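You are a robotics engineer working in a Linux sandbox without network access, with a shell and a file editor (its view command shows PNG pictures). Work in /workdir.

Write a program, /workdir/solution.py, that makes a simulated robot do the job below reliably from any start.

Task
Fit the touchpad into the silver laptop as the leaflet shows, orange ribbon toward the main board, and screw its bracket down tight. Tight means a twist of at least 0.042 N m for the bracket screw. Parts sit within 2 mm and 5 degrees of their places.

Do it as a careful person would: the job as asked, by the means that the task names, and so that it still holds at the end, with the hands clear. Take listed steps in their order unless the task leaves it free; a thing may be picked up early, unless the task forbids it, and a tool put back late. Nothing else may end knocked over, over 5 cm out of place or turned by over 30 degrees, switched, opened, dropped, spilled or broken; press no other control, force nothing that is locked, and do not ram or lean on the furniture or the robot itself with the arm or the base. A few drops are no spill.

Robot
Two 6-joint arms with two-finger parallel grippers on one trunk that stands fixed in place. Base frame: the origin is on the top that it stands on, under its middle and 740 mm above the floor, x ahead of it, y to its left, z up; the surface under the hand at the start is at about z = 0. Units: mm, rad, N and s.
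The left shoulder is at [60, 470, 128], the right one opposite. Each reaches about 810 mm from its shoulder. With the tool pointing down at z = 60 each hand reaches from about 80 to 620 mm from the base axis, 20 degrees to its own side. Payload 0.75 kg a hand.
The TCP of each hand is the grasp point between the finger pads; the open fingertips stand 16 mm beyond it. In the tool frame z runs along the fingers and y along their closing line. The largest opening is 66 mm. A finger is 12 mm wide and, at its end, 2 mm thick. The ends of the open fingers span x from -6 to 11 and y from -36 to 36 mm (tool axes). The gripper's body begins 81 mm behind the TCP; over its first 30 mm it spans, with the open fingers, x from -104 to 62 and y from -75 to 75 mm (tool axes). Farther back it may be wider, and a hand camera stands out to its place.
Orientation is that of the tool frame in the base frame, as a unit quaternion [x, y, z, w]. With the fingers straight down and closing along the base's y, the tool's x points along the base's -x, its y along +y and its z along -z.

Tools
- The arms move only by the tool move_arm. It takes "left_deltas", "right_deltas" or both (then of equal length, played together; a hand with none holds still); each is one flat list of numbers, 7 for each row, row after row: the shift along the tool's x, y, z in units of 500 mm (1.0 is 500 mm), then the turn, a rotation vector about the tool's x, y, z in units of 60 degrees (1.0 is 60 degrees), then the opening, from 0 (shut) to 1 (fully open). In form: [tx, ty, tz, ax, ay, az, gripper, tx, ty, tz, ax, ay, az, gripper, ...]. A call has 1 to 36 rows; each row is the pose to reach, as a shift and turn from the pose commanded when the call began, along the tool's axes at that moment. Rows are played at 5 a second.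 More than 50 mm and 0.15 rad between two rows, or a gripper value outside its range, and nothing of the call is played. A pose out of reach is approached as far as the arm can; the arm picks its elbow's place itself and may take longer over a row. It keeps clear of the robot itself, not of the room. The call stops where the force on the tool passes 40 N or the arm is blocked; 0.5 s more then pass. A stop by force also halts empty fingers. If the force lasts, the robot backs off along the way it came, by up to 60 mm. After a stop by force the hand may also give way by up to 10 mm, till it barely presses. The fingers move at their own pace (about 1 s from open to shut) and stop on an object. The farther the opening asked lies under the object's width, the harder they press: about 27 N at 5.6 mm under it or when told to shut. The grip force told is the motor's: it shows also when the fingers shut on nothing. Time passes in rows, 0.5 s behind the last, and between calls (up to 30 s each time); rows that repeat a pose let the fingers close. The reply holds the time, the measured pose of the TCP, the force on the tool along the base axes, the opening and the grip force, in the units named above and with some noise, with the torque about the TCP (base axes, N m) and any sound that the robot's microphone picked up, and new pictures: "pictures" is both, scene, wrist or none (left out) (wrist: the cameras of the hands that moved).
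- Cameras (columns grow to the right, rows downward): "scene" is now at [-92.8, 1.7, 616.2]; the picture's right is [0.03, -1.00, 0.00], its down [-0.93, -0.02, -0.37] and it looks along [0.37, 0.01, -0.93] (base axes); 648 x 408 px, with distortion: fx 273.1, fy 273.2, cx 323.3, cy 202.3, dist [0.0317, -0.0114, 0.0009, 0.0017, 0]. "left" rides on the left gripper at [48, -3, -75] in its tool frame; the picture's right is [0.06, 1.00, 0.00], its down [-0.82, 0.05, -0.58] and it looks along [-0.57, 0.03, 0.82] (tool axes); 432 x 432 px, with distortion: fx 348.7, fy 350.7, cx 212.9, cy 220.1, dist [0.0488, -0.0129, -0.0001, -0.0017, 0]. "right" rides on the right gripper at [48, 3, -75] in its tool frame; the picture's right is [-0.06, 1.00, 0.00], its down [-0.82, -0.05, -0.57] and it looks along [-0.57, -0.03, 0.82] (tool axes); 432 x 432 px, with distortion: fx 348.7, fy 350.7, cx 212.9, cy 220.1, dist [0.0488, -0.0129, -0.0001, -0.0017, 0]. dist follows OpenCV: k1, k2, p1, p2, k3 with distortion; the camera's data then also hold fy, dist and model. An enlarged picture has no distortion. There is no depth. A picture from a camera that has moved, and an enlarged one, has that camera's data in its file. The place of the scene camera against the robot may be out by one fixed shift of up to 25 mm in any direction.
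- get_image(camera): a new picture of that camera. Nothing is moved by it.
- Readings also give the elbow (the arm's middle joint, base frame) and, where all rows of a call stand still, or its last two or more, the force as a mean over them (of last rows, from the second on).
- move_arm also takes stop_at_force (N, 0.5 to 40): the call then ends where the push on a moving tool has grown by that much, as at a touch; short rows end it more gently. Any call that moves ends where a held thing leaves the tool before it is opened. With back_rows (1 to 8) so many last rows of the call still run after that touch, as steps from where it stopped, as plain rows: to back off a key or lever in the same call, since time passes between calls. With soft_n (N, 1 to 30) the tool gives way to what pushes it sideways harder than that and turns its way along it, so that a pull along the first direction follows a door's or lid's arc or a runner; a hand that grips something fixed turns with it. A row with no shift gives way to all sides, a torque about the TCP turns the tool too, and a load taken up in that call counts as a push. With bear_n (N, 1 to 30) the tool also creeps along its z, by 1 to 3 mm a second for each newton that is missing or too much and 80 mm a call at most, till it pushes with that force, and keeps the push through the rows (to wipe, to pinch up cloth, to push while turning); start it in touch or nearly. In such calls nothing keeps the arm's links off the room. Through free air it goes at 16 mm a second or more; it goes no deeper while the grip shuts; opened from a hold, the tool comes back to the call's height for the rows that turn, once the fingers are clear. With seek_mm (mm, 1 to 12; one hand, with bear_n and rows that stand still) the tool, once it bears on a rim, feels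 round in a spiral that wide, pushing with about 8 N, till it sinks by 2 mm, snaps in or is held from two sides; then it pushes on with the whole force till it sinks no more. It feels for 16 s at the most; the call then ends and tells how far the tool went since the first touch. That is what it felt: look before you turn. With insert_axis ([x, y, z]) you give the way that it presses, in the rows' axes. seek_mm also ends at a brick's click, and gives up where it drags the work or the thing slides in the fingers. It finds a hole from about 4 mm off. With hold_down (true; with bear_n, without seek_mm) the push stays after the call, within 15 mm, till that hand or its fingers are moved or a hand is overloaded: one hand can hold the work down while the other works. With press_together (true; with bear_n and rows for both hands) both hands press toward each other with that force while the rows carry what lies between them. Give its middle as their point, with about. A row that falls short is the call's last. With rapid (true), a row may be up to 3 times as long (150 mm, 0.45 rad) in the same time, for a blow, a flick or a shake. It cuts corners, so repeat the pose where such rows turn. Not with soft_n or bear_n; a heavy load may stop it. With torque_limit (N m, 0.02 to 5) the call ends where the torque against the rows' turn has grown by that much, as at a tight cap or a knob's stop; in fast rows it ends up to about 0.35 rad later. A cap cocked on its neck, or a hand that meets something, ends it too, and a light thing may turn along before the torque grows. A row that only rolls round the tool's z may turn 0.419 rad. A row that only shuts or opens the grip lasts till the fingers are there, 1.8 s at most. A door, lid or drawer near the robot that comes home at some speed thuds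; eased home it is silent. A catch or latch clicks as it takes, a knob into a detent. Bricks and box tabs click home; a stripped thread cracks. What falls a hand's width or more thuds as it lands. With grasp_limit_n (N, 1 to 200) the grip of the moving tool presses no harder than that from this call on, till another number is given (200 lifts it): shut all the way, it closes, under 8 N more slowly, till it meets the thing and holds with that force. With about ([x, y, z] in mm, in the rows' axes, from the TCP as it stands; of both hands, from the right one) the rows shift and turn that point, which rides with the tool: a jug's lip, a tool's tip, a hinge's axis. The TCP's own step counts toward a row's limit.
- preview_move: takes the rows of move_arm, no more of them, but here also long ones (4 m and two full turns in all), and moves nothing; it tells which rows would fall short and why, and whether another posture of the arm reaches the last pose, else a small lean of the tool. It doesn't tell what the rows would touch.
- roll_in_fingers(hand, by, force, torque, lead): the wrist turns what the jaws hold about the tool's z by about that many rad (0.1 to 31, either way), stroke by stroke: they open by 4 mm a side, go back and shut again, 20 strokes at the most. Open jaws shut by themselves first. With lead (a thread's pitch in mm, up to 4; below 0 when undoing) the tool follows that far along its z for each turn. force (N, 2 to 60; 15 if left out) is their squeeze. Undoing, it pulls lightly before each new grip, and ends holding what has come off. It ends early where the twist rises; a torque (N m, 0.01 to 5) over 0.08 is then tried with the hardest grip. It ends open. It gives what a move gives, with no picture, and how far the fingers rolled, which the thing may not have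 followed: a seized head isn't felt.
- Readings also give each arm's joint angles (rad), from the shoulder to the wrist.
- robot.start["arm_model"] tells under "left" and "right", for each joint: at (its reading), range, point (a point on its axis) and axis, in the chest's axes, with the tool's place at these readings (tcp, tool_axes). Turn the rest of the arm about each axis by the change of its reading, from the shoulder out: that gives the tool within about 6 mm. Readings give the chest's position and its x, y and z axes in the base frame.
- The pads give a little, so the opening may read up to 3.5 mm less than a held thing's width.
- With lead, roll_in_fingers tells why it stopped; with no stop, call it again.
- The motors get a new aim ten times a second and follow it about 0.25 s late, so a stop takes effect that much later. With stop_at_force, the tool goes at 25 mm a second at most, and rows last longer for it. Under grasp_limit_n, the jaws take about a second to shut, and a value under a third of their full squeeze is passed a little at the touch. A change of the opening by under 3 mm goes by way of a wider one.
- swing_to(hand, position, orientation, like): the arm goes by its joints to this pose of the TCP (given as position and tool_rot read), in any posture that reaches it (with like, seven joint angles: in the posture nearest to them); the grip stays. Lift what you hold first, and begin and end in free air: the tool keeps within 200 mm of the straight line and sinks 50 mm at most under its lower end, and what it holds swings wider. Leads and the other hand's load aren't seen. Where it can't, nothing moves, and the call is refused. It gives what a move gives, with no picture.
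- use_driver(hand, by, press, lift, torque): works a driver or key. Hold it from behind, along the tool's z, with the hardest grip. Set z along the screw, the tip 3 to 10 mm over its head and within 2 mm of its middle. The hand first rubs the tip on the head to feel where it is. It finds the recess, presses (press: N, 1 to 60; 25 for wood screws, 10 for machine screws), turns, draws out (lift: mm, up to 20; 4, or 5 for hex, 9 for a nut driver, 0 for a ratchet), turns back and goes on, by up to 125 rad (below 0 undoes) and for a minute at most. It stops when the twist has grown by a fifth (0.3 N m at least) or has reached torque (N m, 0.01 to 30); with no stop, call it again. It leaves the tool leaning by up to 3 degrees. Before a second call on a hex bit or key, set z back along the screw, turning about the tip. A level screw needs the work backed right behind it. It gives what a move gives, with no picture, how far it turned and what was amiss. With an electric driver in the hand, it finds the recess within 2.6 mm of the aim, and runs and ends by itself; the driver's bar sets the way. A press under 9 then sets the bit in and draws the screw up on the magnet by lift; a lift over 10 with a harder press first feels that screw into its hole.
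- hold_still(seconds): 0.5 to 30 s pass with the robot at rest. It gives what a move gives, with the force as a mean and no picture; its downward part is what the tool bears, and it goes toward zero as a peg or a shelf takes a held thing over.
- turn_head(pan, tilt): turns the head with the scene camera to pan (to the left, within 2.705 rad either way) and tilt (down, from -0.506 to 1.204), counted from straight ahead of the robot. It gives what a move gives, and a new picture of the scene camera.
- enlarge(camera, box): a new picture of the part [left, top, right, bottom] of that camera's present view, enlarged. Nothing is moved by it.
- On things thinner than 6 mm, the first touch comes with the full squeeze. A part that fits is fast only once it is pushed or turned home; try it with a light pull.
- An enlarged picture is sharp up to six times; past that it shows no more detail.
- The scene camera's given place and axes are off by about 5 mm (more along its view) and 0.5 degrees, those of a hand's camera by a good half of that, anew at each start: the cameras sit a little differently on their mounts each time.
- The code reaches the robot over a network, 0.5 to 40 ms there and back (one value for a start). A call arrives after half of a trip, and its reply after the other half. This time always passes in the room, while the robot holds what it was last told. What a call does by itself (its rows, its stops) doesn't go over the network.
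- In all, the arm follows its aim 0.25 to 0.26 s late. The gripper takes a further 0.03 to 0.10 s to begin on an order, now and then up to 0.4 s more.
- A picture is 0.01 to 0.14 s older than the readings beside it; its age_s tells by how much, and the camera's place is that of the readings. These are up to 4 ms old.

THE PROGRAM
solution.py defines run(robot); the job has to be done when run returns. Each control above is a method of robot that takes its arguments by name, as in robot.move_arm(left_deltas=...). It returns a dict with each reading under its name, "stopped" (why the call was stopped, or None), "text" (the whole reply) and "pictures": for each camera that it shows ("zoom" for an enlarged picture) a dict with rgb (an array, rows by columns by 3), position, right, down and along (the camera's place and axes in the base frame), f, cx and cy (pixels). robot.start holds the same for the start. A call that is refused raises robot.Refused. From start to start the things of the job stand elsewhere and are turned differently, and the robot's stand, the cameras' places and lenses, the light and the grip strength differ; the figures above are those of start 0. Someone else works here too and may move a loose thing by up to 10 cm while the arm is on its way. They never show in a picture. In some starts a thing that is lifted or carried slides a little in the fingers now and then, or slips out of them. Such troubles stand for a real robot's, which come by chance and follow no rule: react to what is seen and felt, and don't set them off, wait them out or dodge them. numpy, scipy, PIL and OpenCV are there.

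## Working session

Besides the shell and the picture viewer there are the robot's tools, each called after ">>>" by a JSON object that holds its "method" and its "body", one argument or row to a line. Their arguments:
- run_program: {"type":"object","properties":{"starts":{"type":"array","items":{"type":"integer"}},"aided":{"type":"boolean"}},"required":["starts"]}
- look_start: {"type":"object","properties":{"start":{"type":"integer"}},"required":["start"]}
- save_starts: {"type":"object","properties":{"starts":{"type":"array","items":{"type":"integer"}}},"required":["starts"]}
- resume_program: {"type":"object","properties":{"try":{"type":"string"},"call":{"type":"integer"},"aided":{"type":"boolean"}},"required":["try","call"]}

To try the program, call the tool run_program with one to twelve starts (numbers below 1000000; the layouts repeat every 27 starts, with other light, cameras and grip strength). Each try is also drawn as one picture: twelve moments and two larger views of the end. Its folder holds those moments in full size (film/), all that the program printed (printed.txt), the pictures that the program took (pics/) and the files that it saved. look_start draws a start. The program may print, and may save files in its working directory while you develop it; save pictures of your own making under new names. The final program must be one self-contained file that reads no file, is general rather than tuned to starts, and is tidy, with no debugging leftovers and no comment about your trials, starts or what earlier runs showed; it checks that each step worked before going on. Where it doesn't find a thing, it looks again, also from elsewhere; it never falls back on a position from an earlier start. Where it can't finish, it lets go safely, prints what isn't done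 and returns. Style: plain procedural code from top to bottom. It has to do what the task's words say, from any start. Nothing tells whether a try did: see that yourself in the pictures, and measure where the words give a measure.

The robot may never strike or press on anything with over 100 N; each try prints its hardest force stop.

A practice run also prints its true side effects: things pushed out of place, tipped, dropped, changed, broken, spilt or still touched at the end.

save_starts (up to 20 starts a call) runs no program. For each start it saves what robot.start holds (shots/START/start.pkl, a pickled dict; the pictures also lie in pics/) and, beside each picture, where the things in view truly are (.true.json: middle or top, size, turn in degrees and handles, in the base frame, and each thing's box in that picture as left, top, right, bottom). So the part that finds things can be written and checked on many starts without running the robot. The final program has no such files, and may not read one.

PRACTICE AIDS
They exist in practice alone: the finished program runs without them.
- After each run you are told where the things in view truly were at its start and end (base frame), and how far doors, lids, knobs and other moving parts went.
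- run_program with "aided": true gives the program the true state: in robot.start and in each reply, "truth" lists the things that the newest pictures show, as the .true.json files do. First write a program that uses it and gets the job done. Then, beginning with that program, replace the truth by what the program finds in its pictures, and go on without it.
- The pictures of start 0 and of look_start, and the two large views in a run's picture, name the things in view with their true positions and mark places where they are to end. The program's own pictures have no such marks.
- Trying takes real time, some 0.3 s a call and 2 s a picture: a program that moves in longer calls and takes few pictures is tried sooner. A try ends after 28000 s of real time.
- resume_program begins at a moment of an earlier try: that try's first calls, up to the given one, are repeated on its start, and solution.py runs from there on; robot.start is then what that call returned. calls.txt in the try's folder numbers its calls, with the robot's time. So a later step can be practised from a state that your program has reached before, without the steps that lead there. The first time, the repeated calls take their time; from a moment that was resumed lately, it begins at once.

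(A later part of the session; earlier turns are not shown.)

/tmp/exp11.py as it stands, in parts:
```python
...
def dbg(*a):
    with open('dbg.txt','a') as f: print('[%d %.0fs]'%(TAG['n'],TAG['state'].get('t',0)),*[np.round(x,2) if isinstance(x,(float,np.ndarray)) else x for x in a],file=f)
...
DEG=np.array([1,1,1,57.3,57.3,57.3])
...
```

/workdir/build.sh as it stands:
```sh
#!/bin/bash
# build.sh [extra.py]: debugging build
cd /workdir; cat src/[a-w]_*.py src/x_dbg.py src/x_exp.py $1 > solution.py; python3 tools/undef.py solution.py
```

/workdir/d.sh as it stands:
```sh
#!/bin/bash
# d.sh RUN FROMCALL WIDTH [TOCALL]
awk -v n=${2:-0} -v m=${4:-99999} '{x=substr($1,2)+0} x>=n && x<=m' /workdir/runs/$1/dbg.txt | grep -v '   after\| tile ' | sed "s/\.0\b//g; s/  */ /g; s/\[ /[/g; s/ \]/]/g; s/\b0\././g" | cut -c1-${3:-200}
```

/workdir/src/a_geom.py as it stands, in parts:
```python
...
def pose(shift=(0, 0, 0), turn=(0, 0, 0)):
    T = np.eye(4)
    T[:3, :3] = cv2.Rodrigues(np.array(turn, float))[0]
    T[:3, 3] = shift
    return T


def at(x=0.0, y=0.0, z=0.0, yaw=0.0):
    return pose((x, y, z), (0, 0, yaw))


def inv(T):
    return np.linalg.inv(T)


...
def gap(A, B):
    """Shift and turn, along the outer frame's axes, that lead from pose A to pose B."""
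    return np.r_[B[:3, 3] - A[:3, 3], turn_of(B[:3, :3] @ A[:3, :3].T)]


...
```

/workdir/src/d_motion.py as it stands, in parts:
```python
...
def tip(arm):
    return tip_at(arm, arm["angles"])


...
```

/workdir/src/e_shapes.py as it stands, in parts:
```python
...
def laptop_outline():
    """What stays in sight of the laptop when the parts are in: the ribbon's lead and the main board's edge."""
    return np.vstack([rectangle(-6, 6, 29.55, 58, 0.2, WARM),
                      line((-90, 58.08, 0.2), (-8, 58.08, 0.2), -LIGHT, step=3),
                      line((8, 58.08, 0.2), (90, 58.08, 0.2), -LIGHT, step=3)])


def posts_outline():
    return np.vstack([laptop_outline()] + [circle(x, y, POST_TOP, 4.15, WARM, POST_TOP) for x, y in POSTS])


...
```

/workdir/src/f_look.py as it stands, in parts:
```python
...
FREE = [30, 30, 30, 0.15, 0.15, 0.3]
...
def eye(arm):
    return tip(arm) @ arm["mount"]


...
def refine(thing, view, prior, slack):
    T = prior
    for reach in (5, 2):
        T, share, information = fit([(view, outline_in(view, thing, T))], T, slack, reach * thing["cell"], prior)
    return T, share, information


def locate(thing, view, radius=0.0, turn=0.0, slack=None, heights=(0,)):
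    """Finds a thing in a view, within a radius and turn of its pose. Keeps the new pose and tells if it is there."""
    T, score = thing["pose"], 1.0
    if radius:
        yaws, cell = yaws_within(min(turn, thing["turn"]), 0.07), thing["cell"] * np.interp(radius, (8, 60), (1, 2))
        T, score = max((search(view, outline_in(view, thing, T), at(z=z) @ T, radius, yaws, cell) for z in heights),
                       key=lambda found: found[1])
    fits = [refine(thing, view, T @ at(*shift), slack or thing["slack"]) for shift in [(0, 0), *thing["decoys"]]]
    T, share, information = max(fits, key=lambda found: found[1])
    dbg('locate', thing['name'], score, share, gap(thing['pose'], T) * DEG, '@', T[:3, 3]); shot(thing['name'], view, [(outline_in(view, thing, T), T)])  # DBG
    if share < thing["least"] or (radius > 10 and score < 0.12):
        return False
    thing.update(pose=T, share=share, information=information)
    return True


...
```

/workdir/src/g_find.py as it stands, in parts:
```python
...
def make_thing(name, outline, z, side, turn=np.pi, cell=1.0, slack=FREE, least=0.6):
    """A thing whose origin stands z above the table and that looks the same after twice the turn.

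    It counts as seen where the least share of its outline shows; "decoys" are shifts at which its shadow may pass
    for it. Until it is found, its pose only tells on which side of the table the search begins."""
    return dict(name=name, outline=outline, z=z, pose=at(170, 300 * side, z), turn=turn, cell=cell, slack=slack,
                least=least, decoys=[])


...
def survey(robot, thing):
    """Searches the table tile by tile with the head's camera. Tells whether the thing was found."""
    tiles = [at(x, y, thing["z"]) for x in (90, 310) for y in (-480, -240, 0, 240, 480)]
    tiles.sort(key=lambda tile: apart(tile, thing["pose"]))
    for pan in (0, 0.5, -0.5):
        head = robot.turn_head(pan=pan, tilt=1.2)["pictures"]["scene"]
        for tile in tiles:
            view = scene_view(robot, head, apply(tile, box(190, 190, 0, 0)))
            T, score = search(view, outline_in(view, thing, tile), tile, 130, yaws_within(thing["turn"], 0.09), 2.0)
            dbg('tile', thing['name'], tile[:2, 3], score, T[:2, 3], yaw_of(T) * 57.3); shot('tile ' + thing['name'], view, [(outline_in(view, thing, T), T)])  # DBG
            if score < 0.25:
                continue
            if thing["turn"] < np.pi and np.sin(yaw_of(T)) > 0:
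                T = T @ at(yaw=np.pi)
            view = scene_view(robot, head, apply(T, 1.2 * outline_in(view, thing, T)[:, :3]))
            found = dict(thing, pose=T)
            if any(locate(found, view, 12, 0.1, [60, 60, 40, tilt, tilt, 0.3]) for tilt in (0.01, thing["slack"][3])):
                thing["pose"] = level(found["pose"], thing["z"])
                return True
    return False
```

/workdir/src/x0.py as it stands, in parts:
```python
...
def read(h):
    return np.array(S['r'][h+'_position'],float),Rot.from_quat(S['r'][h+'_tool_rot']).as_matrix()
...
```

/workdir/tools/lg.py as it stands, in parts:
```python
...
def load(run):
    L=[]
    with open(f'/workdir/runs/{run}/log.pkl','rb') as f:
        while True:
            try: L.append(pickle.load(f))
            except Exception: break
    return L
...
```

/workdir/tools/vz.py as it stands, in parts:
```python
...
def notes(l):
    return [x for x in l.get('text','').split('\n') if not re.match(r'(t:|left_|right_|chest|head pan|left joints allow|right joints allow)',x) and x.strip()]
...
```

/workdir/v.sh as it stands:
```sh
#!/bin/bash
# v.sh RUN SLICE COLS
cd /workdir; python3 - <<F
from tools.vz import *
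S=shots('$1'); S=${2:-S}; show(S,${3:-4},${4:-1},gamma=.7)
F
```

```bash
cd /workdir; cat src/k_driver.py src/w_run.py src/x_dbg.py src/x_exp.py tools/vz.py tools/ed.py; cat exp/drv.py
```

```text
# ---------------------------------------------------------------- the screwdriver

SNUG = 0.04
TIGHT = 0.085
PRESS = 9.0
BIT = at(z=-DRIVER_LENGTH)
PALM = 92.5


def driver_grasps(arm, stand):
    """From above, with the fingers closing toward the shoulder: the way that the hand gives when its palm lands."""
    yaws = bearing(arm, stand["pose"]) - yaw_of(stand["pose"]) + np.array([1.6, -1.6, 2.4, 0])
    return [over(at(), 0, 0, DRIVER_LENGTH - PALM, yaw) for yaw in yaws]


def sight_driver(job, radius):
    driver = job["driver"]
    view = look(job["right"], apply(driver["pose"], box(14, 14, -90, 4)))
    need(locate(driver, view, radius), "the screwdriver was not seen in its stand")


def take_driver(job):
    """Takes it with its cap against the palm, so that it neither slides nor swings when it is pressed."""
    arm, driver, stand = job["right"], job["driver"], job["stand"]
    arm["opening"] = 44
    grasp = reach_for(job, arm, stand, driver_grasps, PALM + 25)
    yaw = yaw_of(stand["pose"] @ grasp) + np.pi
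    driver.update(pose=at(*stand["pose"][:3, 3], yaw) @ inv(BIT), outline=driver_outline, cell=0.6)
    for radius, height in ((8, 42), (3, 8)):
        sight_driver(job, radius)
        goal = over(at(*driver["pose"][:3, 3], yaw), z=-PALM)
        move(arm, at(z=height) @ goal, 60)
    settle(arm, at(z=5) @ goal, (0.45, 0.45, 1.5), 0.008, (0, 0, -PALM), 12)
    for push in (0, 2, 4, 6):
        move(arm, at(z=-push) @ goal, 15, learn=False)
        dbg('palm', push, gap(goal, tip(arm)) * DEG, arm['force'])  # DBG
        if gap(goal, tip(arm))[2] + push > 1.5:
            break
    grab(arm, driver)
    driver.update(held=over(at(z=-PALM)), outline=collar_outline, cell=1.0)
    move(arm, at(z=TUBE_TOP + 25) @ goal, 40, learn=False)


def look_past_bit(arm):
    """A view of the screwdriver's collar and bit, and of what lies under them."""
    return look(arm, apply(tip(arm) @ arm["holds"]["held"] @ BIT, box(12, 12, -16, 64)), fingers=True)


def follow_collar(arm, view):
    """Swings the screwdriver about its cap to where its collar is seen. Tells whether it has stayed nearly still."""
    before = end_in_hand(arm)
    seen = locate_in_hand(arm, view, slack=[0.01, 0.01, 0.01, 0.1, 0.1, 0.001])
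    dbg('bit', (arm["holds"]['held'] @ BIT)[:3, 3], arm["holds"]['held'][:3, 3], seen)  # DBG
    return seen and apart(before, end_in_hand(arm)) < 0.7


def follow_bit(arm, view, radius, share):
    """Swings the screwdriver about its collar to where its bit is seen. Tells whether it was seen."""
    driver, fits = arm["holds"], []
    for yaw in np.arange(6) * np.pi / 12:
        bit = make_thing("bit", bit_outline, 0, 0, 0, 0.12, [3, 3, 0.01, 0.02, 0.02, 0.15], share)
        bit["pose"] = driver["pose"] @ BIT @ at(yaw=yaw)
        if locate(bit, view, radius):
            fits.append(bit)
    if fits:
        x, y, _ = apply(inv(driver["pose"] @ BIT), max(fits, key=lambda bit: bit["share"])["pose"][:3, 3])
        collar = BIT @ at(z=54)
        driver["held"] = driver["held"] @ collar @ pose(turn=(y / 54, -x / 54, 0)) @ inv(collar)
    return bool(fits)


def find_bit(job):
    """Measures where the bit is in the hand. It is shiny, and shows well only against the laptop's plain floor."""
    arm, driver = job["right"], job["driver"]
    held = driver["held"]
    for distance, turn in ((85, 2.0), (95, 0.7), (85, -0.7), (110, -2.0), (110, STROKE)):
        goal = over_post(job, (distance, 0), 30) @ at(yaw=turn - STROKE) @ inv(end_in_hand(arm))
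        travel(job, arm, goal, goal[2, 3])
        view = look_past_bit(arm)
        for radius, share in ((16, 0.6), (3, 0.88)):
            follow_collar(arm, view)
            found = follow_bit(arm, view, radius, share)
        if found:
            dbg('FOUND BIT', 1.0, (driver['held'] @ BIT)[:3, 3], driver['held'][:3, 3])  # DBG
            return
        driver["held"] = held
    raise Trouble("the screwdriver's bit was not seen")


def hover(arm, place):
    """The hand's pose with the bit over a place, just far enough aside for the camera to see past it."""
    return place @ at(3, 0, 13) @ inv(end_in_hand(arm))


def sight_under_bit(arm, thing, radius):
    """Brings the bit over a thing and locates that. Gives the view, or None."""
    for aside in ((0, 0), (4, 0), (2, 6), (2, -6)):
        move(arm, hover(arm, thing["pose"] @ at(*aside)), learn=False)
        view = look_past_bit(arm)
        need(follow_collar(arm, view), "the screwdriver slid in the fingers")
        hide(view, apply(arm["holds"]["pose"] @ BIT, round_body(BLADE + SHAFT)))
        if locate(thing, view, radius):
            return view
    return None


def stow_driver(job):
    arm, driver, stand, socket = job["right"], job["driver"], job["stand"], job["socket"]
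    top = at(z=TUBE_TOP, yaw=bearing(arm, stand["pose"]) + 1.6)
    for height, radius in ((45, 110), (0, 8)):
        goal = at(z=height) @ hover(arm, at(*stand["pose"][:3, 3]) @ top)
        travel(job, arm, goal, goal[2, 3])
        expect(job, stand, locate(stand, look(arm), radius))
    socket["pose"] = at(*stand["pose"][:3, 3]) @ top
    view = sight_under_bit(arm, socket, 4)
    expect(job, stand, view)
    end = end_in_hand(arm)
    mouth = along_sight(socket["pose"], view, feel(arm, beside(job, socket["pose"], 7), end))
    need(sink(arm, mouth, end, 2, 2.5, spiral(1.5)), "the screwdriver did not go into its stand")
    goal = at(z=-TUBE_TOP) @ mouth @ inv(driver["held"] @ BIT)
    for height in (34, 28, 1):
        move(arm, at(z=height) @ goal, 20, learn=False)
        dbg('lower', height, gap(goal, tip(arm)) * DEG, arm['force'])  # DBG
        need(gap(goal, tip(arm))[2] < height + 5, "the screwdriver did not go into its stand")
    release(arm, 44)
    driver.update(outline=driver_outline, cell=0.6)
    move(arm, at(z=PALM + 25) @ goal, 60)
    sight_driver(job, 6)


def ready_driver(job):
    """Has the screwdriver in hand and its bit measured. If it has slid far, it is put back and taken anew."""
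    arm = job["right"]
    for last in (False, False, True):
        if not arm["holds"]:
            take_driver(job)
        find_bit(job)
        if last or (apart(end_in_hand(arm), at()) < 3 and abs(job["driver"]["held"][0, 3]) < 1.3):
            return
        dbg('RESEAT')  # DBG
        stow_driver(job)


def turn_screw(arm, slowly):
    """Turns to the end of the wrist's stroke. Tells whether the screw ran "free", was "stiff" or got "tight".

    A side force on the bit can pass for a twist, so a screw counts as tight only when it has twice in a row
    stopped the wrist at once."""
    state, firm = "free", 0
    for _ in range(9 if slowly else 1):
        before = arm["angles"][5]
        roll(arm, STROKE, 0.1 if slowly else 0.41, torque_limit=TIGHT if slowly else SNUG)
        stopped = "torque" in (arm["reply"]["stopped"] or "")
        firm = firm + 1 if stopped and arm["angles"][5] < before + 0.25 else 0
        if stopped: dbg('turned', arm['angles'][5] - before, arm['force'], near('screw', tip(arm)))  # DBG
        if firm == 2:
            return "tight"
        if stopped:
            state = "stiff"
            press(arm, PRESS + 3)
        if arm["angles"][5] > STROKE - 0.3:
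            break
    return state


def in_head(arm, head, floor):
    end = tip(arm) @ end_in_hand(arm)
    dbg('pressed', gap(head, end)[:3], arm['force'], tilt_of(tip(arm)) * 57.3)  # DBG
    return apart(head, end) < 1.6 and end[2, 3] > max(floor, head[2, 3] - 3.8)


def drive_screw(job, post):
    """Runs a screw down stroke by stroke, its last turn slowly, until it is tight."""
    arm, head, bracket, heights = job["right"], job["head"], job["bracket"], job["heights"]
    ready_driver(job)
    head["pose"], floor = over_post(job, post, heights[post]), None
    travel(job, arm, hover(arm, head["pose"]), 0)
    for _ in range(12):
        view = sight_under_bit(arm, head, 7)
        expect(job, bracket, view)
        bracket["pose"][:2, 3] += gap(over_post(job, post, 0), head["pose"])[:2]
        end = end_in_hand(arm)
        if floor is None:
            floor = feel(arm, beside(job, level(head["pose"], bracket["z"]), 9), end)
            top = feel(arm, beside(job, along_sight(head["pose"], view, floor + heights[post]), 2.4), end)
            need(SEATED - 1.3 < top - floor < STARTED + 1, "the bit did not feel the screw's head")
            heights[post] = max(SEATED - 0.3, top - floor)
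        head["pose"] = along_sight(head["pose"], view, floor + heights[post])
        need(sink(arm, head["pose"], end, 0.4, 1.5, spiral(0.7)), "the bit did not go into the screw's head")
        press(arm, PRESS)
        need(in_head(arm, head["pose"], floor), "the bit did not go into the screw's head")
        state = turn_screw(arm, heights[post] < SEATED + 0.6)
        dbg('STROKE', heights[post], gap(head['pose'], tip(arm) @ end)[:2], (tip(arm) @ end)[2, 3] - floor, arm['force'], tilt_of(tip(arm)) * 57.3, arm['angles'][5], state, arm['reply']['right_moment'][2], arm['width'], near('screw', head['pose']))  # DBG
        need(in_head(arm, head["pose"], floor), "the bit came out of the screw's head")
        lift(arm, 18, learn=False)
        if state == "tight":
            return
        if state == "stiff":
            floor = None
        roll(arm, -STROKE)
        heights[post] = max(SEATED, heights[post] - PITCH * STROKE / np.pi)
    raise Trouble("a screw does not get tight")


def put_driver_back(job):
    if not job["right"]["holds"]:
        return sight_driver(job, 12)
    find_bit(job)
    stow_driver(job)


# ---------------------------------------------------------------- the job


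def make_job(robot):
    pad = make_thing("touchpad", pad_outline(), 16, 1)
    pad.update(width=53, depth=3.8, top=4.2, body=box(48, 27, -4, 0), later_outline=pad_outline(),
               around=posts_outline())
    bracket = make_thing("bracket", bracket_outline(LIGHT), 13.2, 1, np.pi / 2)
    bracket.update(width=39, depth=0, top=5.3, body=box(64, 20, -4, 8), later_outline=bracket_outline(ANY),
                   around=laptop_outline())
    hole = make_thing("hole", hole_outline(), 0, -1, 0, 0.3, [5, 5, 0.1, 0.001, 0.001, 0.001])
    shadows = [(1.5 * np.cos(angle), 1.5 * np.sin(angle)) for angle in np.arange(6) * np.pi / 3]
    rack = make_thing("screw rack", rack_outline(RACK_HOLES), 9, -1, np.pi / 2, slack=LYING)
    driver = make_thing("screwdriver", driver_outline, 0, -1, 0, 0.6, UPRIGHT)
    return dict(robot=robot, left=make_arm(robot, "left"), right=make_arm(robot, "right"), pad=pad, bracket=bracket,
                seat=make_thing("laptop", seat_outline(), 9.3, 0),
                rack=dict(rack, screws=RACK_HOLES),
                stand=make_thing("screwdriver's stand", stand_outline, 8, -1, 0, slack=UPRIGHT),
                hole=hole, socket=dict(hole, name="socket", outline=socket_outline()),
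                head=dict(hole, name="screw's head", outline=head_outline(), least=0.8, decoys=shadows),
                screw=dict(hole, name="screw", outline=rim_outline(4, -LIGHT), width=5.7, length=SCREW_LENGTH),
                driver=dict(driver, width=12.3, length=DRIVER_LENGTH), heights=dict.fromkeys(POSTS, STARTED))


def look_round(job):
    for name in ("seat", "stand", "pad", "bracket"):
        find(job, job[name])


def change_hands(job):
    """The left hand makes room, and the right one learns its offsets over the fitted bracket."""
    seat, bracket = job["seat"], job["bracket"]
    for name in ("stand", "rack"):
        find(job, job[name])
    bracket.update(pose=seat["pose"] @ at(z=bracket["top"]), z=seat["z"] + bracket["top"])
    seat["outline"] = np.vstack([laptop_outline(), moved(bracket["outline"], at(z=bracket["top"]))])
    bracket["outline"] = bracket_outline(ANY, [])
    calibrate(job, job["right"])


def attempt(job, step, *arguments):
    """Tries a step up to eight times. Gives the last trouble, or None if the step worked."""
    for _ in range(8):
        try:
            step(job, *arguments)
            return None
        except (Trouble, job["robot"].Refused) as trouble:
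            dbg('TROUBLE', step.__name__, trouble)  # DBG
            last = trouble
    return last


def let_go(job, arm):
    """Puts what a hand still holds back where it was taken."""
    if arm["holds"] is job["driver"]:
        attempt(job, put_driver_back)
    if arm["holds"]:
        goal = arm["holds"]["taken_from"] @ inv(arm["holds"]["held"])
        travel(job, arm, at(z=50) @ goal)
        move(arm, goal, 20, stop_at_force=15)
        release(arm, arm["width"] + 12)
        move(arm, raised(tip(arm), 180), 60)


def run(robot):
    robot = Spy(robot)  # DBG
    job = make_job(robot)
    TAG['job'] = job  # DBG
    steps = [("find the things", look_round), ("measure the left arm", calibrate, job["left"]),
             ("fit the touchpad", fit_part, job["pad"]), ("fit the bracket", fit_part, job["bracket"]),
             ("measure the right arm", change_hands)]
    for k, post in enumerate(POSTS, 1):
        steps += [(f"set screw {k}", set_screw, post), (f"check screw {k}", check_screw, post)]
    steps += [(f"tighten screw {k}", drive_screw, post) for k, post in enumerate(POSTS, 1)]
    steps += [("put the screwdriver back", put_driver_back), ("take the hands clear", clear_hands)]
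    for k, (name, step, *arguments) in enumerate(steps):
        dbg('STEP', name, round(_tm.time() - TAG['t0']))  # DBG
        trouble = attempt(job, step, *arguments)
        if trouble:
            for hand in ("left", "right"):
                attempt(job, let_go, job[hand])
            attempt(job, clear_hands)
            print(f"Stopped, because {trouble}. Not done: " + ", ".join(step[0] for step in steps[k:]) + ".")
            return
    print("The touchpad and its bracket are in, and the four screws are tight.")
import pickle as _pk, time as _tm
TAG={'tag':None,'n':0,'t0':_tm.time(),'state':{},'arms':{}}
class Spy:
    def __init__(s,robot):
        s._r=robot; s.start=robot.start; s.Refused=robot.Refused; s._log('start',{},robot.start)
    def _log(s,name,kw,r):
        TAG['state'].update({k:v for k,v in r.items() if k not in('pictures','truth','text','arm_model')})
        if 'truth' in r: TAG['truth']=r['truth']
        d=dict(r); d['what']=('zoom '+kw['camera']) if name=='enlarge' else name; d['kw']=kw; d['tag']=TAG['tag']; d['state']=dict(TAG['state']); d['n']=TAG['n']; d.setdefault('pictures',{})
        d['arms']={h:{k:v for k,v in a.items() if k not in('robot','reply','lens','holds')} for h,a in TAG['arms'].items()}
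        d['holds']={h:a['holds'] and a['holds']['name'] for h,a in TAG['arms'].items()}
        if TAG.get('job'): d['job']={k:{a:b for a,b in t.items() if a not in('outline','later_outline','around','information','body')} if isinstance(t,dict) else t for k,t in TAG['job'].items() if k not in('robot','left','right')}
        if name=='enlarge': d['pictures']={}
        if name=='start' and 'first' in TAG: d['first']=TAG['first']
        for k,t in (TAG.get('job') or {}).items():
            if isinstance(t,dict) and isinstance(t.get('outline'),np.ndarray) and TAG.setdefault('outl',{}).get(k) is not t['outline']:
                TAG['outl'][k]=t['outline']; d.setdefault('outl',{})[k]=t['outline']
        d['real']=_tm.time()-TAG['t0']
        with open('log.pkl','ab') as f: _pk.dump(d,f)
    def __getattr__(s,name):
        def call(**kw):
            r=getattr(s._r,name)(**kw); TAG['n']+=1; s._log(name,kw,r); return r
        return call
def dbg(*a):
    with open('dbg.txt','a') as f: print('[%d %.0fs]'%(TAG['n'],TAG['state'].get('t',0)),*[np.round(x,2) if isinstance(x,(float,np.ndarray)) else x for x in a],file=f)
np.set_printoptions(suppress=True,linewidth=200)
DEG=np.array([1,1,1,57.3,57.3,57.3])
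_make_arm=make_arm
def make_arm(robot,hand):
    a=_make_arm(robot,hand); TAG['arms'][hand]=a; return a

def shot(name,view,items,k=2):
    TAG['shots']=TAG.get('shots',0)+1
    with open('views.pkl','ab') as f: _pk.dump(dict(n=TAG['n'],name=name,view=dict(view,rgb=view['rgb'].round().astype('u1'),clear=np.packbits(view['clear']>0,1)),items=items),f)
def truth(name):
    return [t for t in TAG.get('truth',[]) if t['name']==name]
def near(name,T):
    L=[t for t in TAG.get('truth',[]) if t['name'].endswith(name)]
    L=sorted(L,key=lambda t:np.hypot(*(np.array(t['centre'][:2])+TAG['job']['right']['offset'][8:10]-T[:2,3])))[:1]
    return ' '.join('%s y%d t%d'%([round(v) for v in t['centre']],t['yaw'],t['tilt']) for t in L)
import re
def notes(l):
    return [x for x in l.get('text','').split('\n') if not re.match(r'(t:|left_|right_|chest|head pan|left joints allow|right joints allow)',x) and x.strip()]
def tr(*names):
    return ' '.join('%s:%s y%d t%d'%(t['name'].split()[-1],[round(v) for v in t['centre']],t['yaw'],t['tilt']) for n in names for t in TAG.get('truth',[]) if t['name'].endswith(n))
from tools.lg import *
def dbg(*a): pass
def shot(*a,**k): pass
DEG=np.array([1,1,1,57.3,57.3,57.3]); TAG={}
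for f in sorted(glob.glob('/workdir/src/[a-w]_*.py')): exec(compile(open(f).read(),f,'exec'))
def campose(p):
    T=np.eye(4); U,_,V=np.linalg.svd(np.c_[p['right'],p['down'],p['along']]); T[:3,:3]=U@V; T[:3,3]=p['position']; return T
def draw(view,items,k=2,raw=None):
    im=np.clip(view['rgb'][:,:,::-1] if raw is None else raw[:,:,::-1],0,255).astype('u1').copy()
    e=cv2.morphologyEx(view['clear'],cv2.MORPH_GRADIENT,np.ones((2,2),'u1'))>0; im[e]=(255,128,0)
    im=cv2.resize(im,None,fx=k,fy=k,interpolation=cv2.INTER_CUBIC)
    for o,T in items:
        _,px,n,d,s=lay_out(view,o,T)
        for p,ok,dd in zip(px,s,d):
            if abs(p).max()<5000: cv2.circle(im,tuple(int(v) for v in (((p+.5)*k-.5)*8).round()),8,((0,0,255) if dd<1 else (0,255,255)) if ok else (255,0,255),-1,cv2.LINE_AA,3)
    return im
from scipy.optimize import least_squares
def bundle(views,Ts,build,par,free,rounds=3,span=3,slack=[30]*3+[.2]*3,priors=None,reach=0.5,minshare=.5):
    par=dict(par)
    for r in range(rounds):
        H=np.zeros((len(free),)*2); g=np.zeros(len(free)); allr=[]
        for i,v in enumerate(views):
            vs=v if isinstance(v,list) else [v]
            pr=None if priors is None else priors[i]
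            Ts[i],sh,_=fit([(v,build(par,v)) for v in vs],Ts[i],slack,reach,pr)
            if sh<minshare: continue
            A=[np.zeros((6,len(free)))];B=[np.diag(2/np.array(slack))];R=[np.zeros(6) if pr is None else 2*gap(np.eye(4),inv(Ts[i])@pr)/slack]
            for v in vs:
                o=build(par,v); os_=[build({**par,k:par[k]+1e-4},v) for k in free]
                pts,px,n,d,s=lay_out(v,o,Ts[i])
                sc=v['f']/np.median(project(v,apply(Ts[i],pts))[1])
                off=find_edges(v,px,n,o[:,9:12],max(span,span*sc/6)); ok=s&np.isfinite(off)&(d<2.5)
                sg=np.hypot(max(.35,.04*sc)*span/3,d)[ok]; res=off[ok]/sg; w=1/np.sqrt(1+(res/2)**2)/sg
                def dv(P,T): return ((project(v,apply(T,P))[0]-px)*n).sum(1)[ok]
                A.append(np.array([dv(pts+(q[:,:3]-o[:,:3] if len(q)==len(o) else 0),Ts[i])/1e-4 for q in os_]).T*w[:,None])
                B.append(np.array([dv(pts,Ts[i]@pose(e[:3],e[3:]))/1e-5 for e in np.eye(6)*1e-5]).T*w[:,None]); R.append(off[ok]*w); allr.append(off[ok])
            A,B,R=np.vstack(A),np.vstack(B),np.concatenate(R)
            Q=np.linalg.qr(B)[0]; A-=Q@(Q.T@A); H+=A.T@A; g+=A.T@R
        H+=np.eye(len(free)); dlt=np.linalg.solve(H,g)
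        for k,x in zip(free,dlt): par[k]+=x
    sd=np.sqrt(np.diag(np.linalg.inv(H)))
    print('mad px %.3f'%np.median(np.abs(np.concatenate(allr))),' '.join(f'{k}={par[k]:.2f}({s:.2f})' for k,s in zip(free,sd)))
    return par
def tool(s,h):
    return pose(s[h+'_position'],Rot.from_quat(s[h+'_tool_rot']).as_rotvec())
def fuse(ch,s,h):
    q=np.array(s[h+'_joint angles'])[JOINTS]; T,J=forward(ch,q); w=1/np.array([.06]*3+[.0008]*3)
    A=np.vstack([J*w[:,None],np.eye(6)/.0006]); return q+np.linalg.lstsq(A,np.r_[gap(T,tool(s,h))*w,np.zeros(6)],rcond=None)[0],J,q
def table(L,ch,h):
    D=[]
    for l in L:
        if h+'_position' not in l: continue
        q,J,qr=fuse(ch,l,h); C=np.eye(4);C[:3,3],C[:3,:3]=l['cmd'][h]; qc=backward(ch,C,q)
        D.append((np.full(6,l['t']),qc,q,J.T@np.r_[np.array(l[h+'_wrist_force'])/1000,l[h+'_moment']],qr))
    return np.array(D)

def shots(run):
    S=[]
    with open(glob.glob(f'/workdir/runs/{run}/views.pkl')[0],'rb') as f:
        while True:
            try: s=pickle.load(f)
            except Exception: break
            v=s['view']; v['rgb']=v['rgb'].astype('f4'); v['clear']=np.unpackbits(v['clear'],1)[:,:v['rgb'].shape[1]]*np.uint8(255); S.append(s)
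    return S
def show(S,cols=4,k=1,out='/tmp/a.png',marks=True,gamma=1):
    ims=[]
    for s in S:
        im=draw(s['view'],s['items'] if marks else [],k,255*(s['view']['rgb']/255)**gamma); cv2.putText(im,f"{s['n']} {s['name']}",(4,16),0,.55,(0,255,255),1); ims.append(im)
    mont(ims,out,cols)
import re
def notes(l):
    return [x for x in l.get('text','').split('\n') if not re.match(r'(t:|left_|right_|chest|head pan|left joints allow|right joints allow)',x) and x.strip()]
def trace(run,h,a,b,point=(0,0,0)):
    L=load(run)
    for i in range(a,min(b+1,len(L)-1)):
        l=L[i]
        if l['what']!='move_arm' or h+'_deltas' not in l['kw']: continue
        A=L[i+1]['arms'][h]; A0=l['arms'][h]; T=tip(A)
        print(l['n'],l['t'],len(l['kw'][h+'_deltas'])//7,np.round(apply(T,point),2),'tilt',np.round(T[:2,2]*57.3,2),'dq',np.round((A['angles']-A0['angles'])*1000,1),'lag',np.round((backward(A['chain'],A['aim'],A['angles'])-A['angles'])*1000,1)[:5],'m',np.round(A0['lag'][:4].ravel()*1000,1))
def sub(f,*pairs):
    f='/workdir/src/'+f if not f.startswith('/') else f
    s=open(f).read()
    for a,b in zip(pairs[::2],pairs[1::2]):
        assert s.count(a)==1,(s.count(a),a)
        s=s.replace(a,b)
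    open(f,'w').write(s)
def redef(f,name,text):
    import re
    f='/workdir/src/'+f; s=open(f).read(); a=s.index('def '+name+'(')
    m=re.search(r'\n(?=[^\s)])',s[a:]); b=a+m.end() if m else len(s)
    open(f,'w').write(s[:a]+(text.strip('\n')+'\n\n\n' if text else '')+s[b:])
def run(robot):
    job=resume(robot); arm=job['right']
    for k,post in enumerate(POSTS[:2],1):
        dbg('STEP tighten screw',k)
        print(attempt(job,drive_screw,post))
    import sys
    g=globals()
    for lim in (0.13,0.17,0.21,0.26,0.32):
        g['TIGHT']=lim; dbg('STEP limit',lim)
        try: drive_screw(job,post)
        except Trouble as t: dbg('TROUBLE',t); break
    print(attempt(job,put_driver_back))
```

```bash
cd /workdir; ./d.sh 068_start60 85 200 120; ./v.sh 068_start60 "[s for s in S if 92<=s['n']<=107 and s['name']=='bracket'][:8]" 4 1
```

```text
[86 69s] locate bracket .49 .99 [. .43 .23 .04 -.12 -.04] @ [48.43 314.21 12.74]
[90 73s] grab bracket 39.5 [3.3 .01 -.26 .04 .64 -.75]
[97 80s] locate bracket 1 .54 [.17 -.69 -1.01 -9.95 1.03 -.25] @ [145.39 25.22 32.47]
[97 80s] locate bracket .28 .54 [.17 -.69 -1.01 -9.95 1.03 -.25] @ [145.39 25.22 32.47]
[97 80s] TROUBLE fit_part the bracket was not seen in the fingers
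[99 81s] locate bracket 1 .53 [.13 -.64 -.86 -9.69 1.45 -.21] @ [145.35 25.38 32.42]
[99 81s] locate bracket .29 .53 [.13 -.64 -.86 -9.69 1.45 -.21] @ [145.35 25.38 32.42]
[99 81s] TROUBLE fit_part the bracket was not seen in the fingers
[101 82s] locate bracket 1 .52 [.09 -.63 -.55 -9.28 1.27 -.2] @ [145.11 25.4 32.64]
[101 82s] locate bracket .29 .52 [.09 -.63 -.55 -9.28 1.27 -.2] @ [145.11 25.4 32.64]
[101 82s] TROUBLE fit_part the bracket was not seen in the fingers
[103 83s] locate bracket 1 .56 [.08 -.63 -.62 -9.38 1.38 -.26] @ [145.09 25.7 32.1]
[103 83s] locate bracket .3 .56 [.08 -.63 -.62 -9.38 1.38 -.26] @ [145.09 25.7 32.1]
[103 83s] TROUBLE fit_part the bracket was not seen in the fingers
[105 84s] locate bracket 1 .54 [.12 -.63 -.73 -9.55 1.63 -.29] @ [144.93 25.85 31.69]
[105 84s] locate bracket .3 .54 [.12 -.63 -.73 -9.55 1.63 -.29] @ [144.93 25.85 31.69]
[105 84s] TROUBLE fit_part the bracket was not seen in the fingers
[107 84s] locate bracket 1 .75 [.16 -.55 -1.34 -13.39 1.86 -.69] @ [144.96 26.04 30.89]
[107 84s] locate laptop .23 .88 [. -.13 .16 -.04 -.06 .07] @ [144.74 25.45 9.46]
[110 86s] locate bracket 1 .86 [-.23 -.15 1.46 1.43 -1.06 .1] @ [144.26 24.67 24.66]
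[110 86s] locate laptop .17 .87 [.46 -.3 .11 -.03 -.06 -.05] @ [145.2 25.16 9.41]
[116 91s] lower 3 [-.34 . 2.59 . .27 .17] [-.7 2.8 3.]
[117 92s] lower 0 [-.31 -.16 2.38 .01 .12 .05] [. 1.3 7.2]
[118 93s] lower -.7 [-.35 -.25 2.23 -.02 . -.07] [-1. 2.7 10.1]
```

View /tmp/a.png

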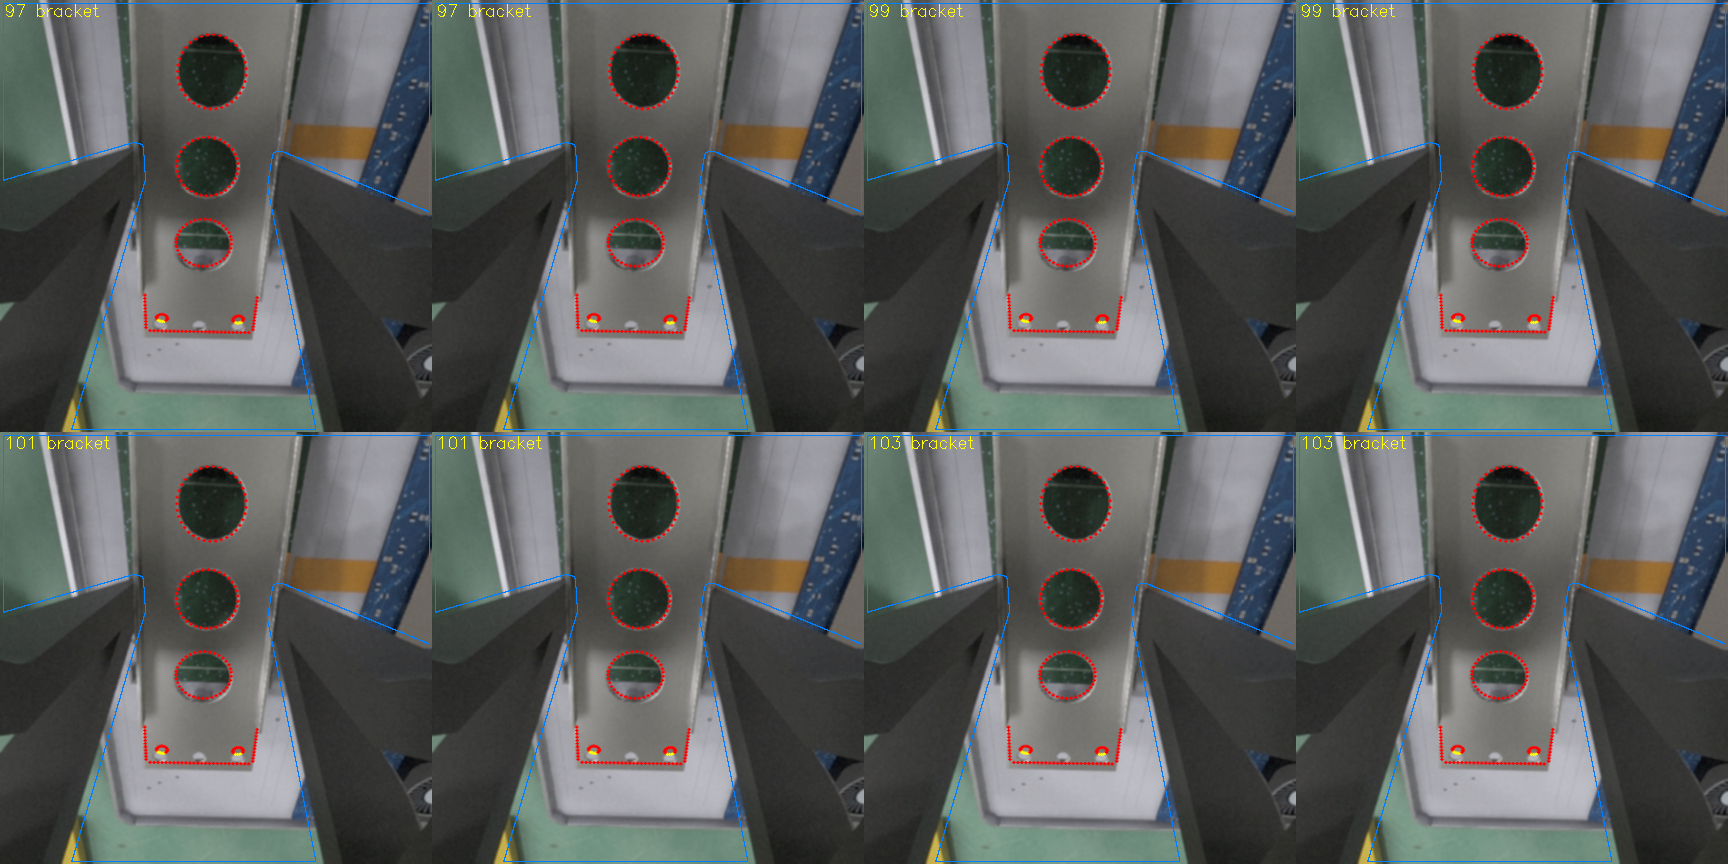

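```bash
cd /workdir; cp -r src old/src7; cat > /tmp/tilt.py <<'E'
from tools.vz import *
import sys,os
np.set_printoptions(suppress=True,linewidth=200,precision=2)
for d in sorted(glob.glob('runs/06[3-8]_start*')):
    run=d[5:]
    if not os.path.exists(d+'/views.pkl'): continue
    txt=open(d+'/dbg.txt').read()
    if 'grab bracket' not in txt: continue
    L={l['n']:l for l in load(run) if l['what'].startswith('zoom left') and l['holds'].get('left')}
    S=[]
    with open(d+'/views.pkl','rb') as f:
        while True:
            try: s=pickle.load(f)
            except Exception: break
            if s['n']>max(L): break
            if s['n'] in L and s['name'] in('bracket','touchpad') and not any(q['n']==s['n'] for q in S):
                v=s['view']; v['rgb']=v['rgb'].astype('f4'); v['clear']=np.unpackbits(v['clear'],1)[:,:v['rgb'].shape[1]]*np.uint8(255); S.append(s)
    for s in S:
        l=L[s['n']]; th=l['job']['pad' if s['name']=='touchpad' else 'bracket']
        prior=tip(l['arms']['left'])@th['held']
        thing=dict(th,outline=s['items'][0][0])
        R=[refine(thing,s['view'],prior@pose(turn=(0,a,0)),FREE) for a in (0,-.15,.15,-.3,.3)]
        b=max(R,key=lambda r:r[1])
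        g0=gap(np.eye(4),inv(prior)@R[0][0])*DEG; g1=gap(np.eye(4),inv(prior)@b[0])*DEG
        flag=np.abs(g1-g0).max()>0.3 or R[0][1]<.75 or abs(g1[4])>4
        if flag: print(run,s['n'],s['name'],np.round([r[1] for r in R],2),g0,g1)
E
time python3 - < /tmp/tilt.py
```

```text
063_start30 177 bracket [0.84 0.84 0.6  0.84 0.34] [ 0.23  0.32 -3.57  0.34 -8.54 -0.54] [ 0.23  0.32 -3.57  0.34 -8.54 -0.54]
066_start44 93 bracket [0.68 0.8  0.55 0.78 0.39] [ 0.43 -0.06 -0.77  8.47 -9.61  1.18] [  0.41   0.17  -0.01   0.34 -10.53   0.35]
066_start49 101 bracket [0.85 0.84 0.69 0.84 0.38] [  0.72   0.09  -1.56   0.52 -11.    -0.03] [  0.72   0.09  -1.56   0.52 -11.    -0.03]
068_start49 60 touchpad [1.   1.   1.   1.   0.37] [ -0.12   0.06  -0.43  -0.46 -13.38  -1.13] [ -0.12   0.06  -0.43  -0.46 -13.38  -1.13]
068_start57 130 bracket [0.81 0.8  0.8  0.8  0.61] [ 0.4   0.09 -1.65  0.06 -8.39 -0.01] [ 0.4   0.09 -1.65  0.06 -8.39 -0.01]
068_start60 97 bracket [0.54 0.83 0.54 0.82 0.39] [ 0.69  0.16 -0.99 -0.97 -9.94 -0.24] [  0.52  -0.04   0.13  -1.12 -12.11  -0.52]
068_start60 99 bracket [0.53 0.84 0.53 0.84 0.36] [ 0.64  0.13 -0.88 -1.31 -9.71 -0.2 ] [  0.48  -0.03   0.12  -1.   -12.04  -0.57]
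068_start60 101 bracket [0.52 0.84 0.52 0.84 0.34] [ 0.63  0.1  -0.57 -1.22 -9.31 -0.2 ] [  0.49  -0.05   0.21  -0.97 -11.8   -0.55]
068_start60 103 bracket [0.56 0.84 0.55 0.84 0.32] [ 0.63  0.08 -0.62 -1.42 -9.39 -0.26] [  0.49  -0.     0.11  -0.95 -11.9   -0.61]
068_start60 105 bracket [0.54 0.82 0.54 0.83 0.42] [ 0.63  0.12 -0.72 -1.59 -9.55 -0.3 ] [  0.49  -0.01   0.07  -0.99 -11.94  -0.61]
068_start60 107 bracket [0.75 0.84 0.46 0.85 0.33] [  0.55   0.15  -1.35  -1.71 -13.41  -0.69] [  0.51   0.01   0.08  -1.03 -11.92  -0.62]
real	0m22.225s
user	0m21.632s
sys	0m0.680s
```

```bash
cd /workdir; python3 - <<'E'
from tools.ed import *
sub('f_look.py','''    fits = [refine(thing, view, T @ at(*shift), slack or thing["slack"]) for shift in [(0, 0), *thing["decoys"]]]''',
'''    fits = [refine(thing, view, T @ guess, slack or thing["slack"]) for guess in [at(), *thing["guesses"]]]''')
sub('g_find.py','''It counts as seen where the least share of its outline shows; "decoys" are shifts at which its shadow may pass
    for it. Until it is found, its pose only tells on which side of the table the search begins."""''',
'''It counts as seen where the least share of its outline shows; "guesses" are further poses near it from which a
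    fit begins. Until it is found, its pose only tells on which side of the table the search begins."""''',
'decoys=[]','guesses=[]','found = dict(thing, pose=T)','found = dict(thing, pose=T, guesses=[])')
sub('w_run.py','''    pad = make_thing("touchpad"''','''    tilts = [pose(turn=(0, tilt, 0)) for tilt in (-0.15, 0.15, -0.3, 0.3)]
    shifts = [at(1.5 * np.cos(angle), 1.5 * np.sin(angle)) for angle in np.arange(6) * np.pi / 3]
    pad = make_thing("touchpad"''',
'around=posts_outline())','around=posts_outline(), guesses=tilts)','around=laptop_outline())','around=laptop_outline(), guesses=tilts)',
'''    shadows = [(1.5 * np.cos(angle), 1.5 * np.sin(angle)) for angle in np.arange(6) * np.pi / 3]
''','','decoys=shadows','guesses=shifts')
E
./build.sh; ./d.sh 068_start53 355 220 375; cat tools/resume.py; cat /tmp/t4.py; python3 /tmp/t4.py 068
```

```text
[356 395s] SHORT LIFT 15 8.58
[357 396s] STEP check screw 3 515
[361 403s] locate bracket .2 .77 [-2.06 .23 -.48 -.29 -.15 -1.12] @ [140.22 30.14 14.12]
[361 403s] locate screw's head .75 .92 [-.7 .06 -.01 . -. -.] @ [154.91 87.86 20.29]
[361 403s] STARTED [-.7 .06] [153, 88, 17] y-177 t0
[361 403s] STEP set screw 4 521
[365 403s] grasp screw rack [110.2 -342.05 15.14] .06 .08
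[366 403s] DETOUR 0 [155.63 87. 30.46] [110.2 -342.05 85.14]
[368 406s] TROUBLE set_screw the right arm was stopped
[372 406s] grasp screw rack [110.2 -342.05 15.14] .06 .08
import sys,base64,zlib
sys.path.insert(0,'/workdir')
from tools.lg import *
L=load(sys.argv[1]); n=int(sys.argv[2])
i=[k for k,l in enumerate(L) if l['n']==n][-1]
nx=L[min(i+1,len(L)-1)]
st=L[0].get('first') or {k:v for k,v in L[0].items() if k not in('truth','arms','state','holds')}
st=dict(st,pictures={c:dict(p,rgb=np.zeros(p['rgb'].shape,'u1')) for c,p in st['pictures'].items()})
outl={}
for l in L[:i+2]: outl.update(l.get('outl',{}))
blob=base64.b64encode(zlib.compress(pickle.dumps((st,nx['arms'],nx['holds'],nx['job'],L[i]['state'],outl)))).decode()
print(f'''
def resume(robot):
    import base64,zlib
    st,arms,holds,things,state,outl=_pk.loads(zlib.decompress(base64.b64decode("{blob}")))
    TAG['n']={n}; TAG['first']=st; TAG['state']=dict(state)
    robot=Spy(robot); robot.start=st
    job=make_job(robot); TAG['job']=job
    for k,t in things.items():
        if isinstance(t,dict) and k in job: job[k].update(t)
        else: job[k]=t
    for k,o in outl.items(): job[k]['outline']=o
    for h,a in arms.items():
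        job[h].update(a,reply=dict(state,text='',stopped=None))
        job[h]['holds']=next((t for t in job.values() if isinstance(t,dict) and holds[h] and t.get('name')==holds[h]),None)
    return job
''')
import os,sys; os.chdir('/workdir'); sys.path.insert(0,'.')
from tools.lg import *
import re
F=lambda s:[float(x) for x in re.findall(r'-?\d+\.\d*',s)]
for d in sorted(glob.glob('runs/%s_*'%sys.argv[1])):
    D=open(d+'/dbg.txt').read().split('\n'); o=''
    for l in D:
        if 'turned' in l: o+=' %.2f:%s'%(F(l)[0],l.split()[-2][1:])
        if 'STROKE' in l and 'tight' in l: o+=' |'
    m=[float(l.split('free')[1].split()[0]) for l in D if 'STROKE' in l and 'free' in l]
    L=load(d[5:]); g=max(l.get('right_gripper_force',0) for l in L[-200:])
    print(d[14:],'m%.3f g%.0f'%(np.mean(m),g),o.replace(' 0.',' .').replace('-0.','-.'))
47 m0.006 g34  .73:56 .08:49 .09:43 | .58:59 .23:45 .09:38 | .62:59 .10:51 .12:44 | .72:53 .12:45 .10:38 |
48 m0.006 g34  1.68:73 .07:67 .11:60 | 1.56:71 .11:65 .09:59 | 1.57:75 .08:68 .13:62 | 1.62:71 .18:63 .08:57 |
49 m-0.022 g34  .78:65 .07:58 .11:52 | 1.10:41 .08:34 .11:27 | .82:60 .09:53 .11:47 | 1.04:49 .08:42 .11:36 |
53 m0.008 g34  2.24:50 .08:42 .12:37 | .87:34 .15:23 .07:17 | .56:38 .06:33 .10:28 | .63:49 .11:41 .12:35 |
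54 m-0.001 g34  1.25:55 .09:48 .14:42 | 1.41:40 .19:29 .08:23 | 1.47:40 .09:33 .12:26 | 1.58:36 .12:28 .10:21 |
55 m-0.018 g31  1.02:57 .06:51 .11:44 | 1.17:43 .10:35 .09:30 | .96:58 .12:49 .11:42 | 1.18:46 .08:40 .10:33 |
56 m0.014 g30  5.50:38 1.06:28 .09:20 .12:15 | 5.48:34 .97:28 .15:19 .11:12 | 1.15:20 .08:13 .10:8 | 1.27:14 .08:6 .12:2 |
57 m0.022 g34  .95:66 .08:59 .11:54 | .78:70 .12:62 .11:57 | .87:66 .09:58 .14:53 | .64:80 .20:69 .08:61 |
58 m0.005 g34  .70:66 .06:60 .13:55 | .77:58 .07:52 .10:47 | .60:69 .08:62 .12:58 | .59:72 .07:66 .09:61 |
59 m0.013 g34  .87:51 .10:42 .11:36 | .93:40 .21:29 .08:23 | .87:46 .08:39 .11:33 | 1.06:36 .13:28 .11:20 |
60 m0.009 g24  .87:37 .11:29 .10:24 | 2.64:21 .11:12 .13:5 | 1.01:27 .08:20 .12:14 | 1.20:17 .08:10 .11:3 |
61 m-0.003 g33  1.24:31 .22:20 .06:13 | 1.29:22 .13:14 .11:7 | 1.31:23 .07:17 .13:11 | 1.34:23 .22:11 .07:3 |
```

```bash
cd /workdir; grep -n "STROKE\|turned\|pressed" runs/068_start48/dbg.txt | sed -n 5,40p | cut -c1-170; python3 - <<'E'
from tools.vz import *
L=load('068_start53')
for l in L:
    if 365<=l['n']<=373: print(l['n'],l['what'],l.get('right_position'),l.get('right_joint angles'),l.get('stopped'),notes(l)[:6])
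E
```

```text
234:[448 534s] pressed [-0.26 -0.11 -1.02] [ 1.9  8.9 15.7] 0.15
235:[449 539s] STROKE 5.66 [-0.18 -0.01] 4.15 [-1.4 -5.  10.3] 0.1 2.79 free -0.02 12.2 [126, 87, 16] y-114 t0
236:[449 539s] pressed [-0.18 -0.01 -1.51] [-1.4 -5.  10.3] 0.1
241:[456 549s] pressed [-0.71  0.06 -2.64] [ -1.2 -12.1   7.8] 0.22
242:[457 553s] STROKE 5.21 [-1.06  0.02] 2.44 [ 0.4  5.1 12.6] 0.18 2.8 free 0.0 12.2 [126, 87, 16] y-67 t0
243:[457 553s] pressed [-1.06  0.02 -2.77] [ 0.4  5.1 12.6] 0.18
248:[464 563s] pressed [-0.42  0.45 -1.14] [-0.1 -3.3  9.9] 0.5
249:[465 567s] STROKE 4.77 [-0.71  0.19] 3.34 [ 0.   9.2 16. ] 0.22 2.79 free 0.02 12.2 [126, 87, 15] y-17 t0
250:[465 567s] pressed [-0.71  0.19 -1.43] [ 0.   9.2 16. ] 0.22
256:[473 578s] pressed [-0.64  0.31 -2.37] [ -2.1 -11.9   6.7] 0.06
257:[474 583s] STROKE 4.32 [-0.69  0.07] 1.6 [-0.4  3.6 11.1] 0.29 2.79 free -0.01 12.2 [126, 87, 15] y26 t0
258:[474 583s] pressed [-0.69  0.07 -2.72] [-0.4  3.6 11.1] 0.29
264:[482 594s] pressed [-0.75  0.14 -1.03] [-0.8 -5.4  9.4] 0.24
265:[483 598s] STROKE 3.88 [-0.8  -0.21] 2.35 [ -2.2 -11.9   7.2] 0.17 2.79 free -0.01 12.2 [126, 87, 15] y70 t0
266:[483 598s] pressed [-0.8  -0.21 -1.52] [ -2.2 -11.9   7.2] 0.17
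272:[491 611s] pressed [-0.6  -0.08 -2.17] [ -1.5 -11.3   6.2] 0.04
273:[493 623s] STROKE 3.43 [-0.74  0.07] 0.53 [ -2.1 -12.4   6.7] 0.09 2.8 free 0.04 12.2 [126, 87, 14] y112 t0
274:[493 623s] pressed [-0.74  0.07 -2.9 ] [ -2.1 -12.4   6.7] 0.09
280:[501 634s] pressed [-0.77  0.18 -1.22] [ -2.1 -12.6   7.4] 0.24
282:[502 642s] turned 1.68 [-0.8 -2.1  0.1] [126, 87, 14] y73 t0
284:[504 644s] turned 0.07 [-0.4 -0.9 -0.5] [126, 87, 14] y67 t0
286:[506 646s] turned 0.11 [-0.5 -2.6 -1.5] [126, 87, 14] y60 t0
287:[506 646s] STROKE 3.05 [-0.18  0.32] 0.7 [-0.5 -2.6 -1.5] 0.14 -0.92 tight 0.02 12.2 [126, 87, 14] y60 t0
288:[506 646s] pressed [-0.18  0.32 -2.35] [-0.5 -2.6 -1.5] 0.14
322:[533 692s] pressed [-0.76  0.37 -1.08] [ 2.3  3.4 15. ] 0.19
323:[534 697s] STROKE 5.57 [-0.82  0.09] 3.98 [ 0.6  5.1 13.4] 0.16 2.79 free 0.02 12.2 [154, -29, 16] y-116 t0
324:[534 697s] pressed [-0.82  0.09 -1.59] [ 0.6  5.1 13.4] 0.16
329:[541 707s] pressed [-0.8   0.42 -0.86] [ 1.2  0.8 15. ] 0.17
330:[542 710s] STROKE 5.13 [-0.88  0.01] 2.48 [ 0.4  1.  12.2] 0.08 2.79 free 0.0 12.2 [154, -29, 16] y-73 t0
331:[542 710s] pressed [-0.88  0.01 -2.64] [ 0.4  1.  12.2] 0.08
336:[549 720s] pressed [-0.94  0.51 -0.8 ] [-0.1  3.7 15.6] 0.11
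337:[550 724s] STROKE 4.68 [-0.91  0.37] 3.28 [-0.2  1.8 16. ] 0.22 2.79 free 0.0 12.2 [154, -28, 15] y-28 t0
338:[550 724s] pressed [-0.91  0.37 -1.4 ] [-0.2  1.8 16. ] 0.22
343:[557 734s] pressed [-0.88  0.11 -2.32] [-0.8 -1.4 12. ] 0.1
344:[558 740s] STROKE 4.23 [-0.72  0.15] 1.59 [-1.   0.  10.6] 0.06 2.79 free 0.02 12.2 [154, -28, 15] y14 t0
345:[558 740s] pressed [-0.72  0.15 -2.64] [-1.   0.  10.6] 0.06
365 preview_move None None None ['every row is in reach']
366 preview_move None None None ['right hand would fall short: row 5 (row 5: the arm is stretched; short by 4.0 mm and 0.0 rad; another posture of the arm reaches the last pose)']
367 preview_move None None None ['every row is in reach']
368 move_arm [152.2, 62.3, 186.6] [1.405, 0.888, 0.0, 0.286, -0.017, 2.002, 0.035] None []
369 preview_move None None None ["right hand would fall short: row 10 (row 10: the arm would meet the robot's body; short by 4.0 mm and 0.0 rad; another posture of the arm reaches the last pose)"]
370 preview_move None None None ["right hand would fall short: row 10 (row 10: the arm would meet the robot's body; short by 11.0 mm and 0.0 rad; another posture of the arm reaches the last pose)"]
371 preview_move None None None ["right hand would fall short: row 8, 9, 10, 14 (row 8: the arm would meet the robot's body; short by 4.0 mm and 0.0 rad; no clear posture reaches the last pose from here; it does with the tool turned by [-0.192, -0.175, 0.0] rad about the base axes)"]
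372 preview_move None None None ['every row is in reach']
373 preview_move None None None ['every row is in reach']
```

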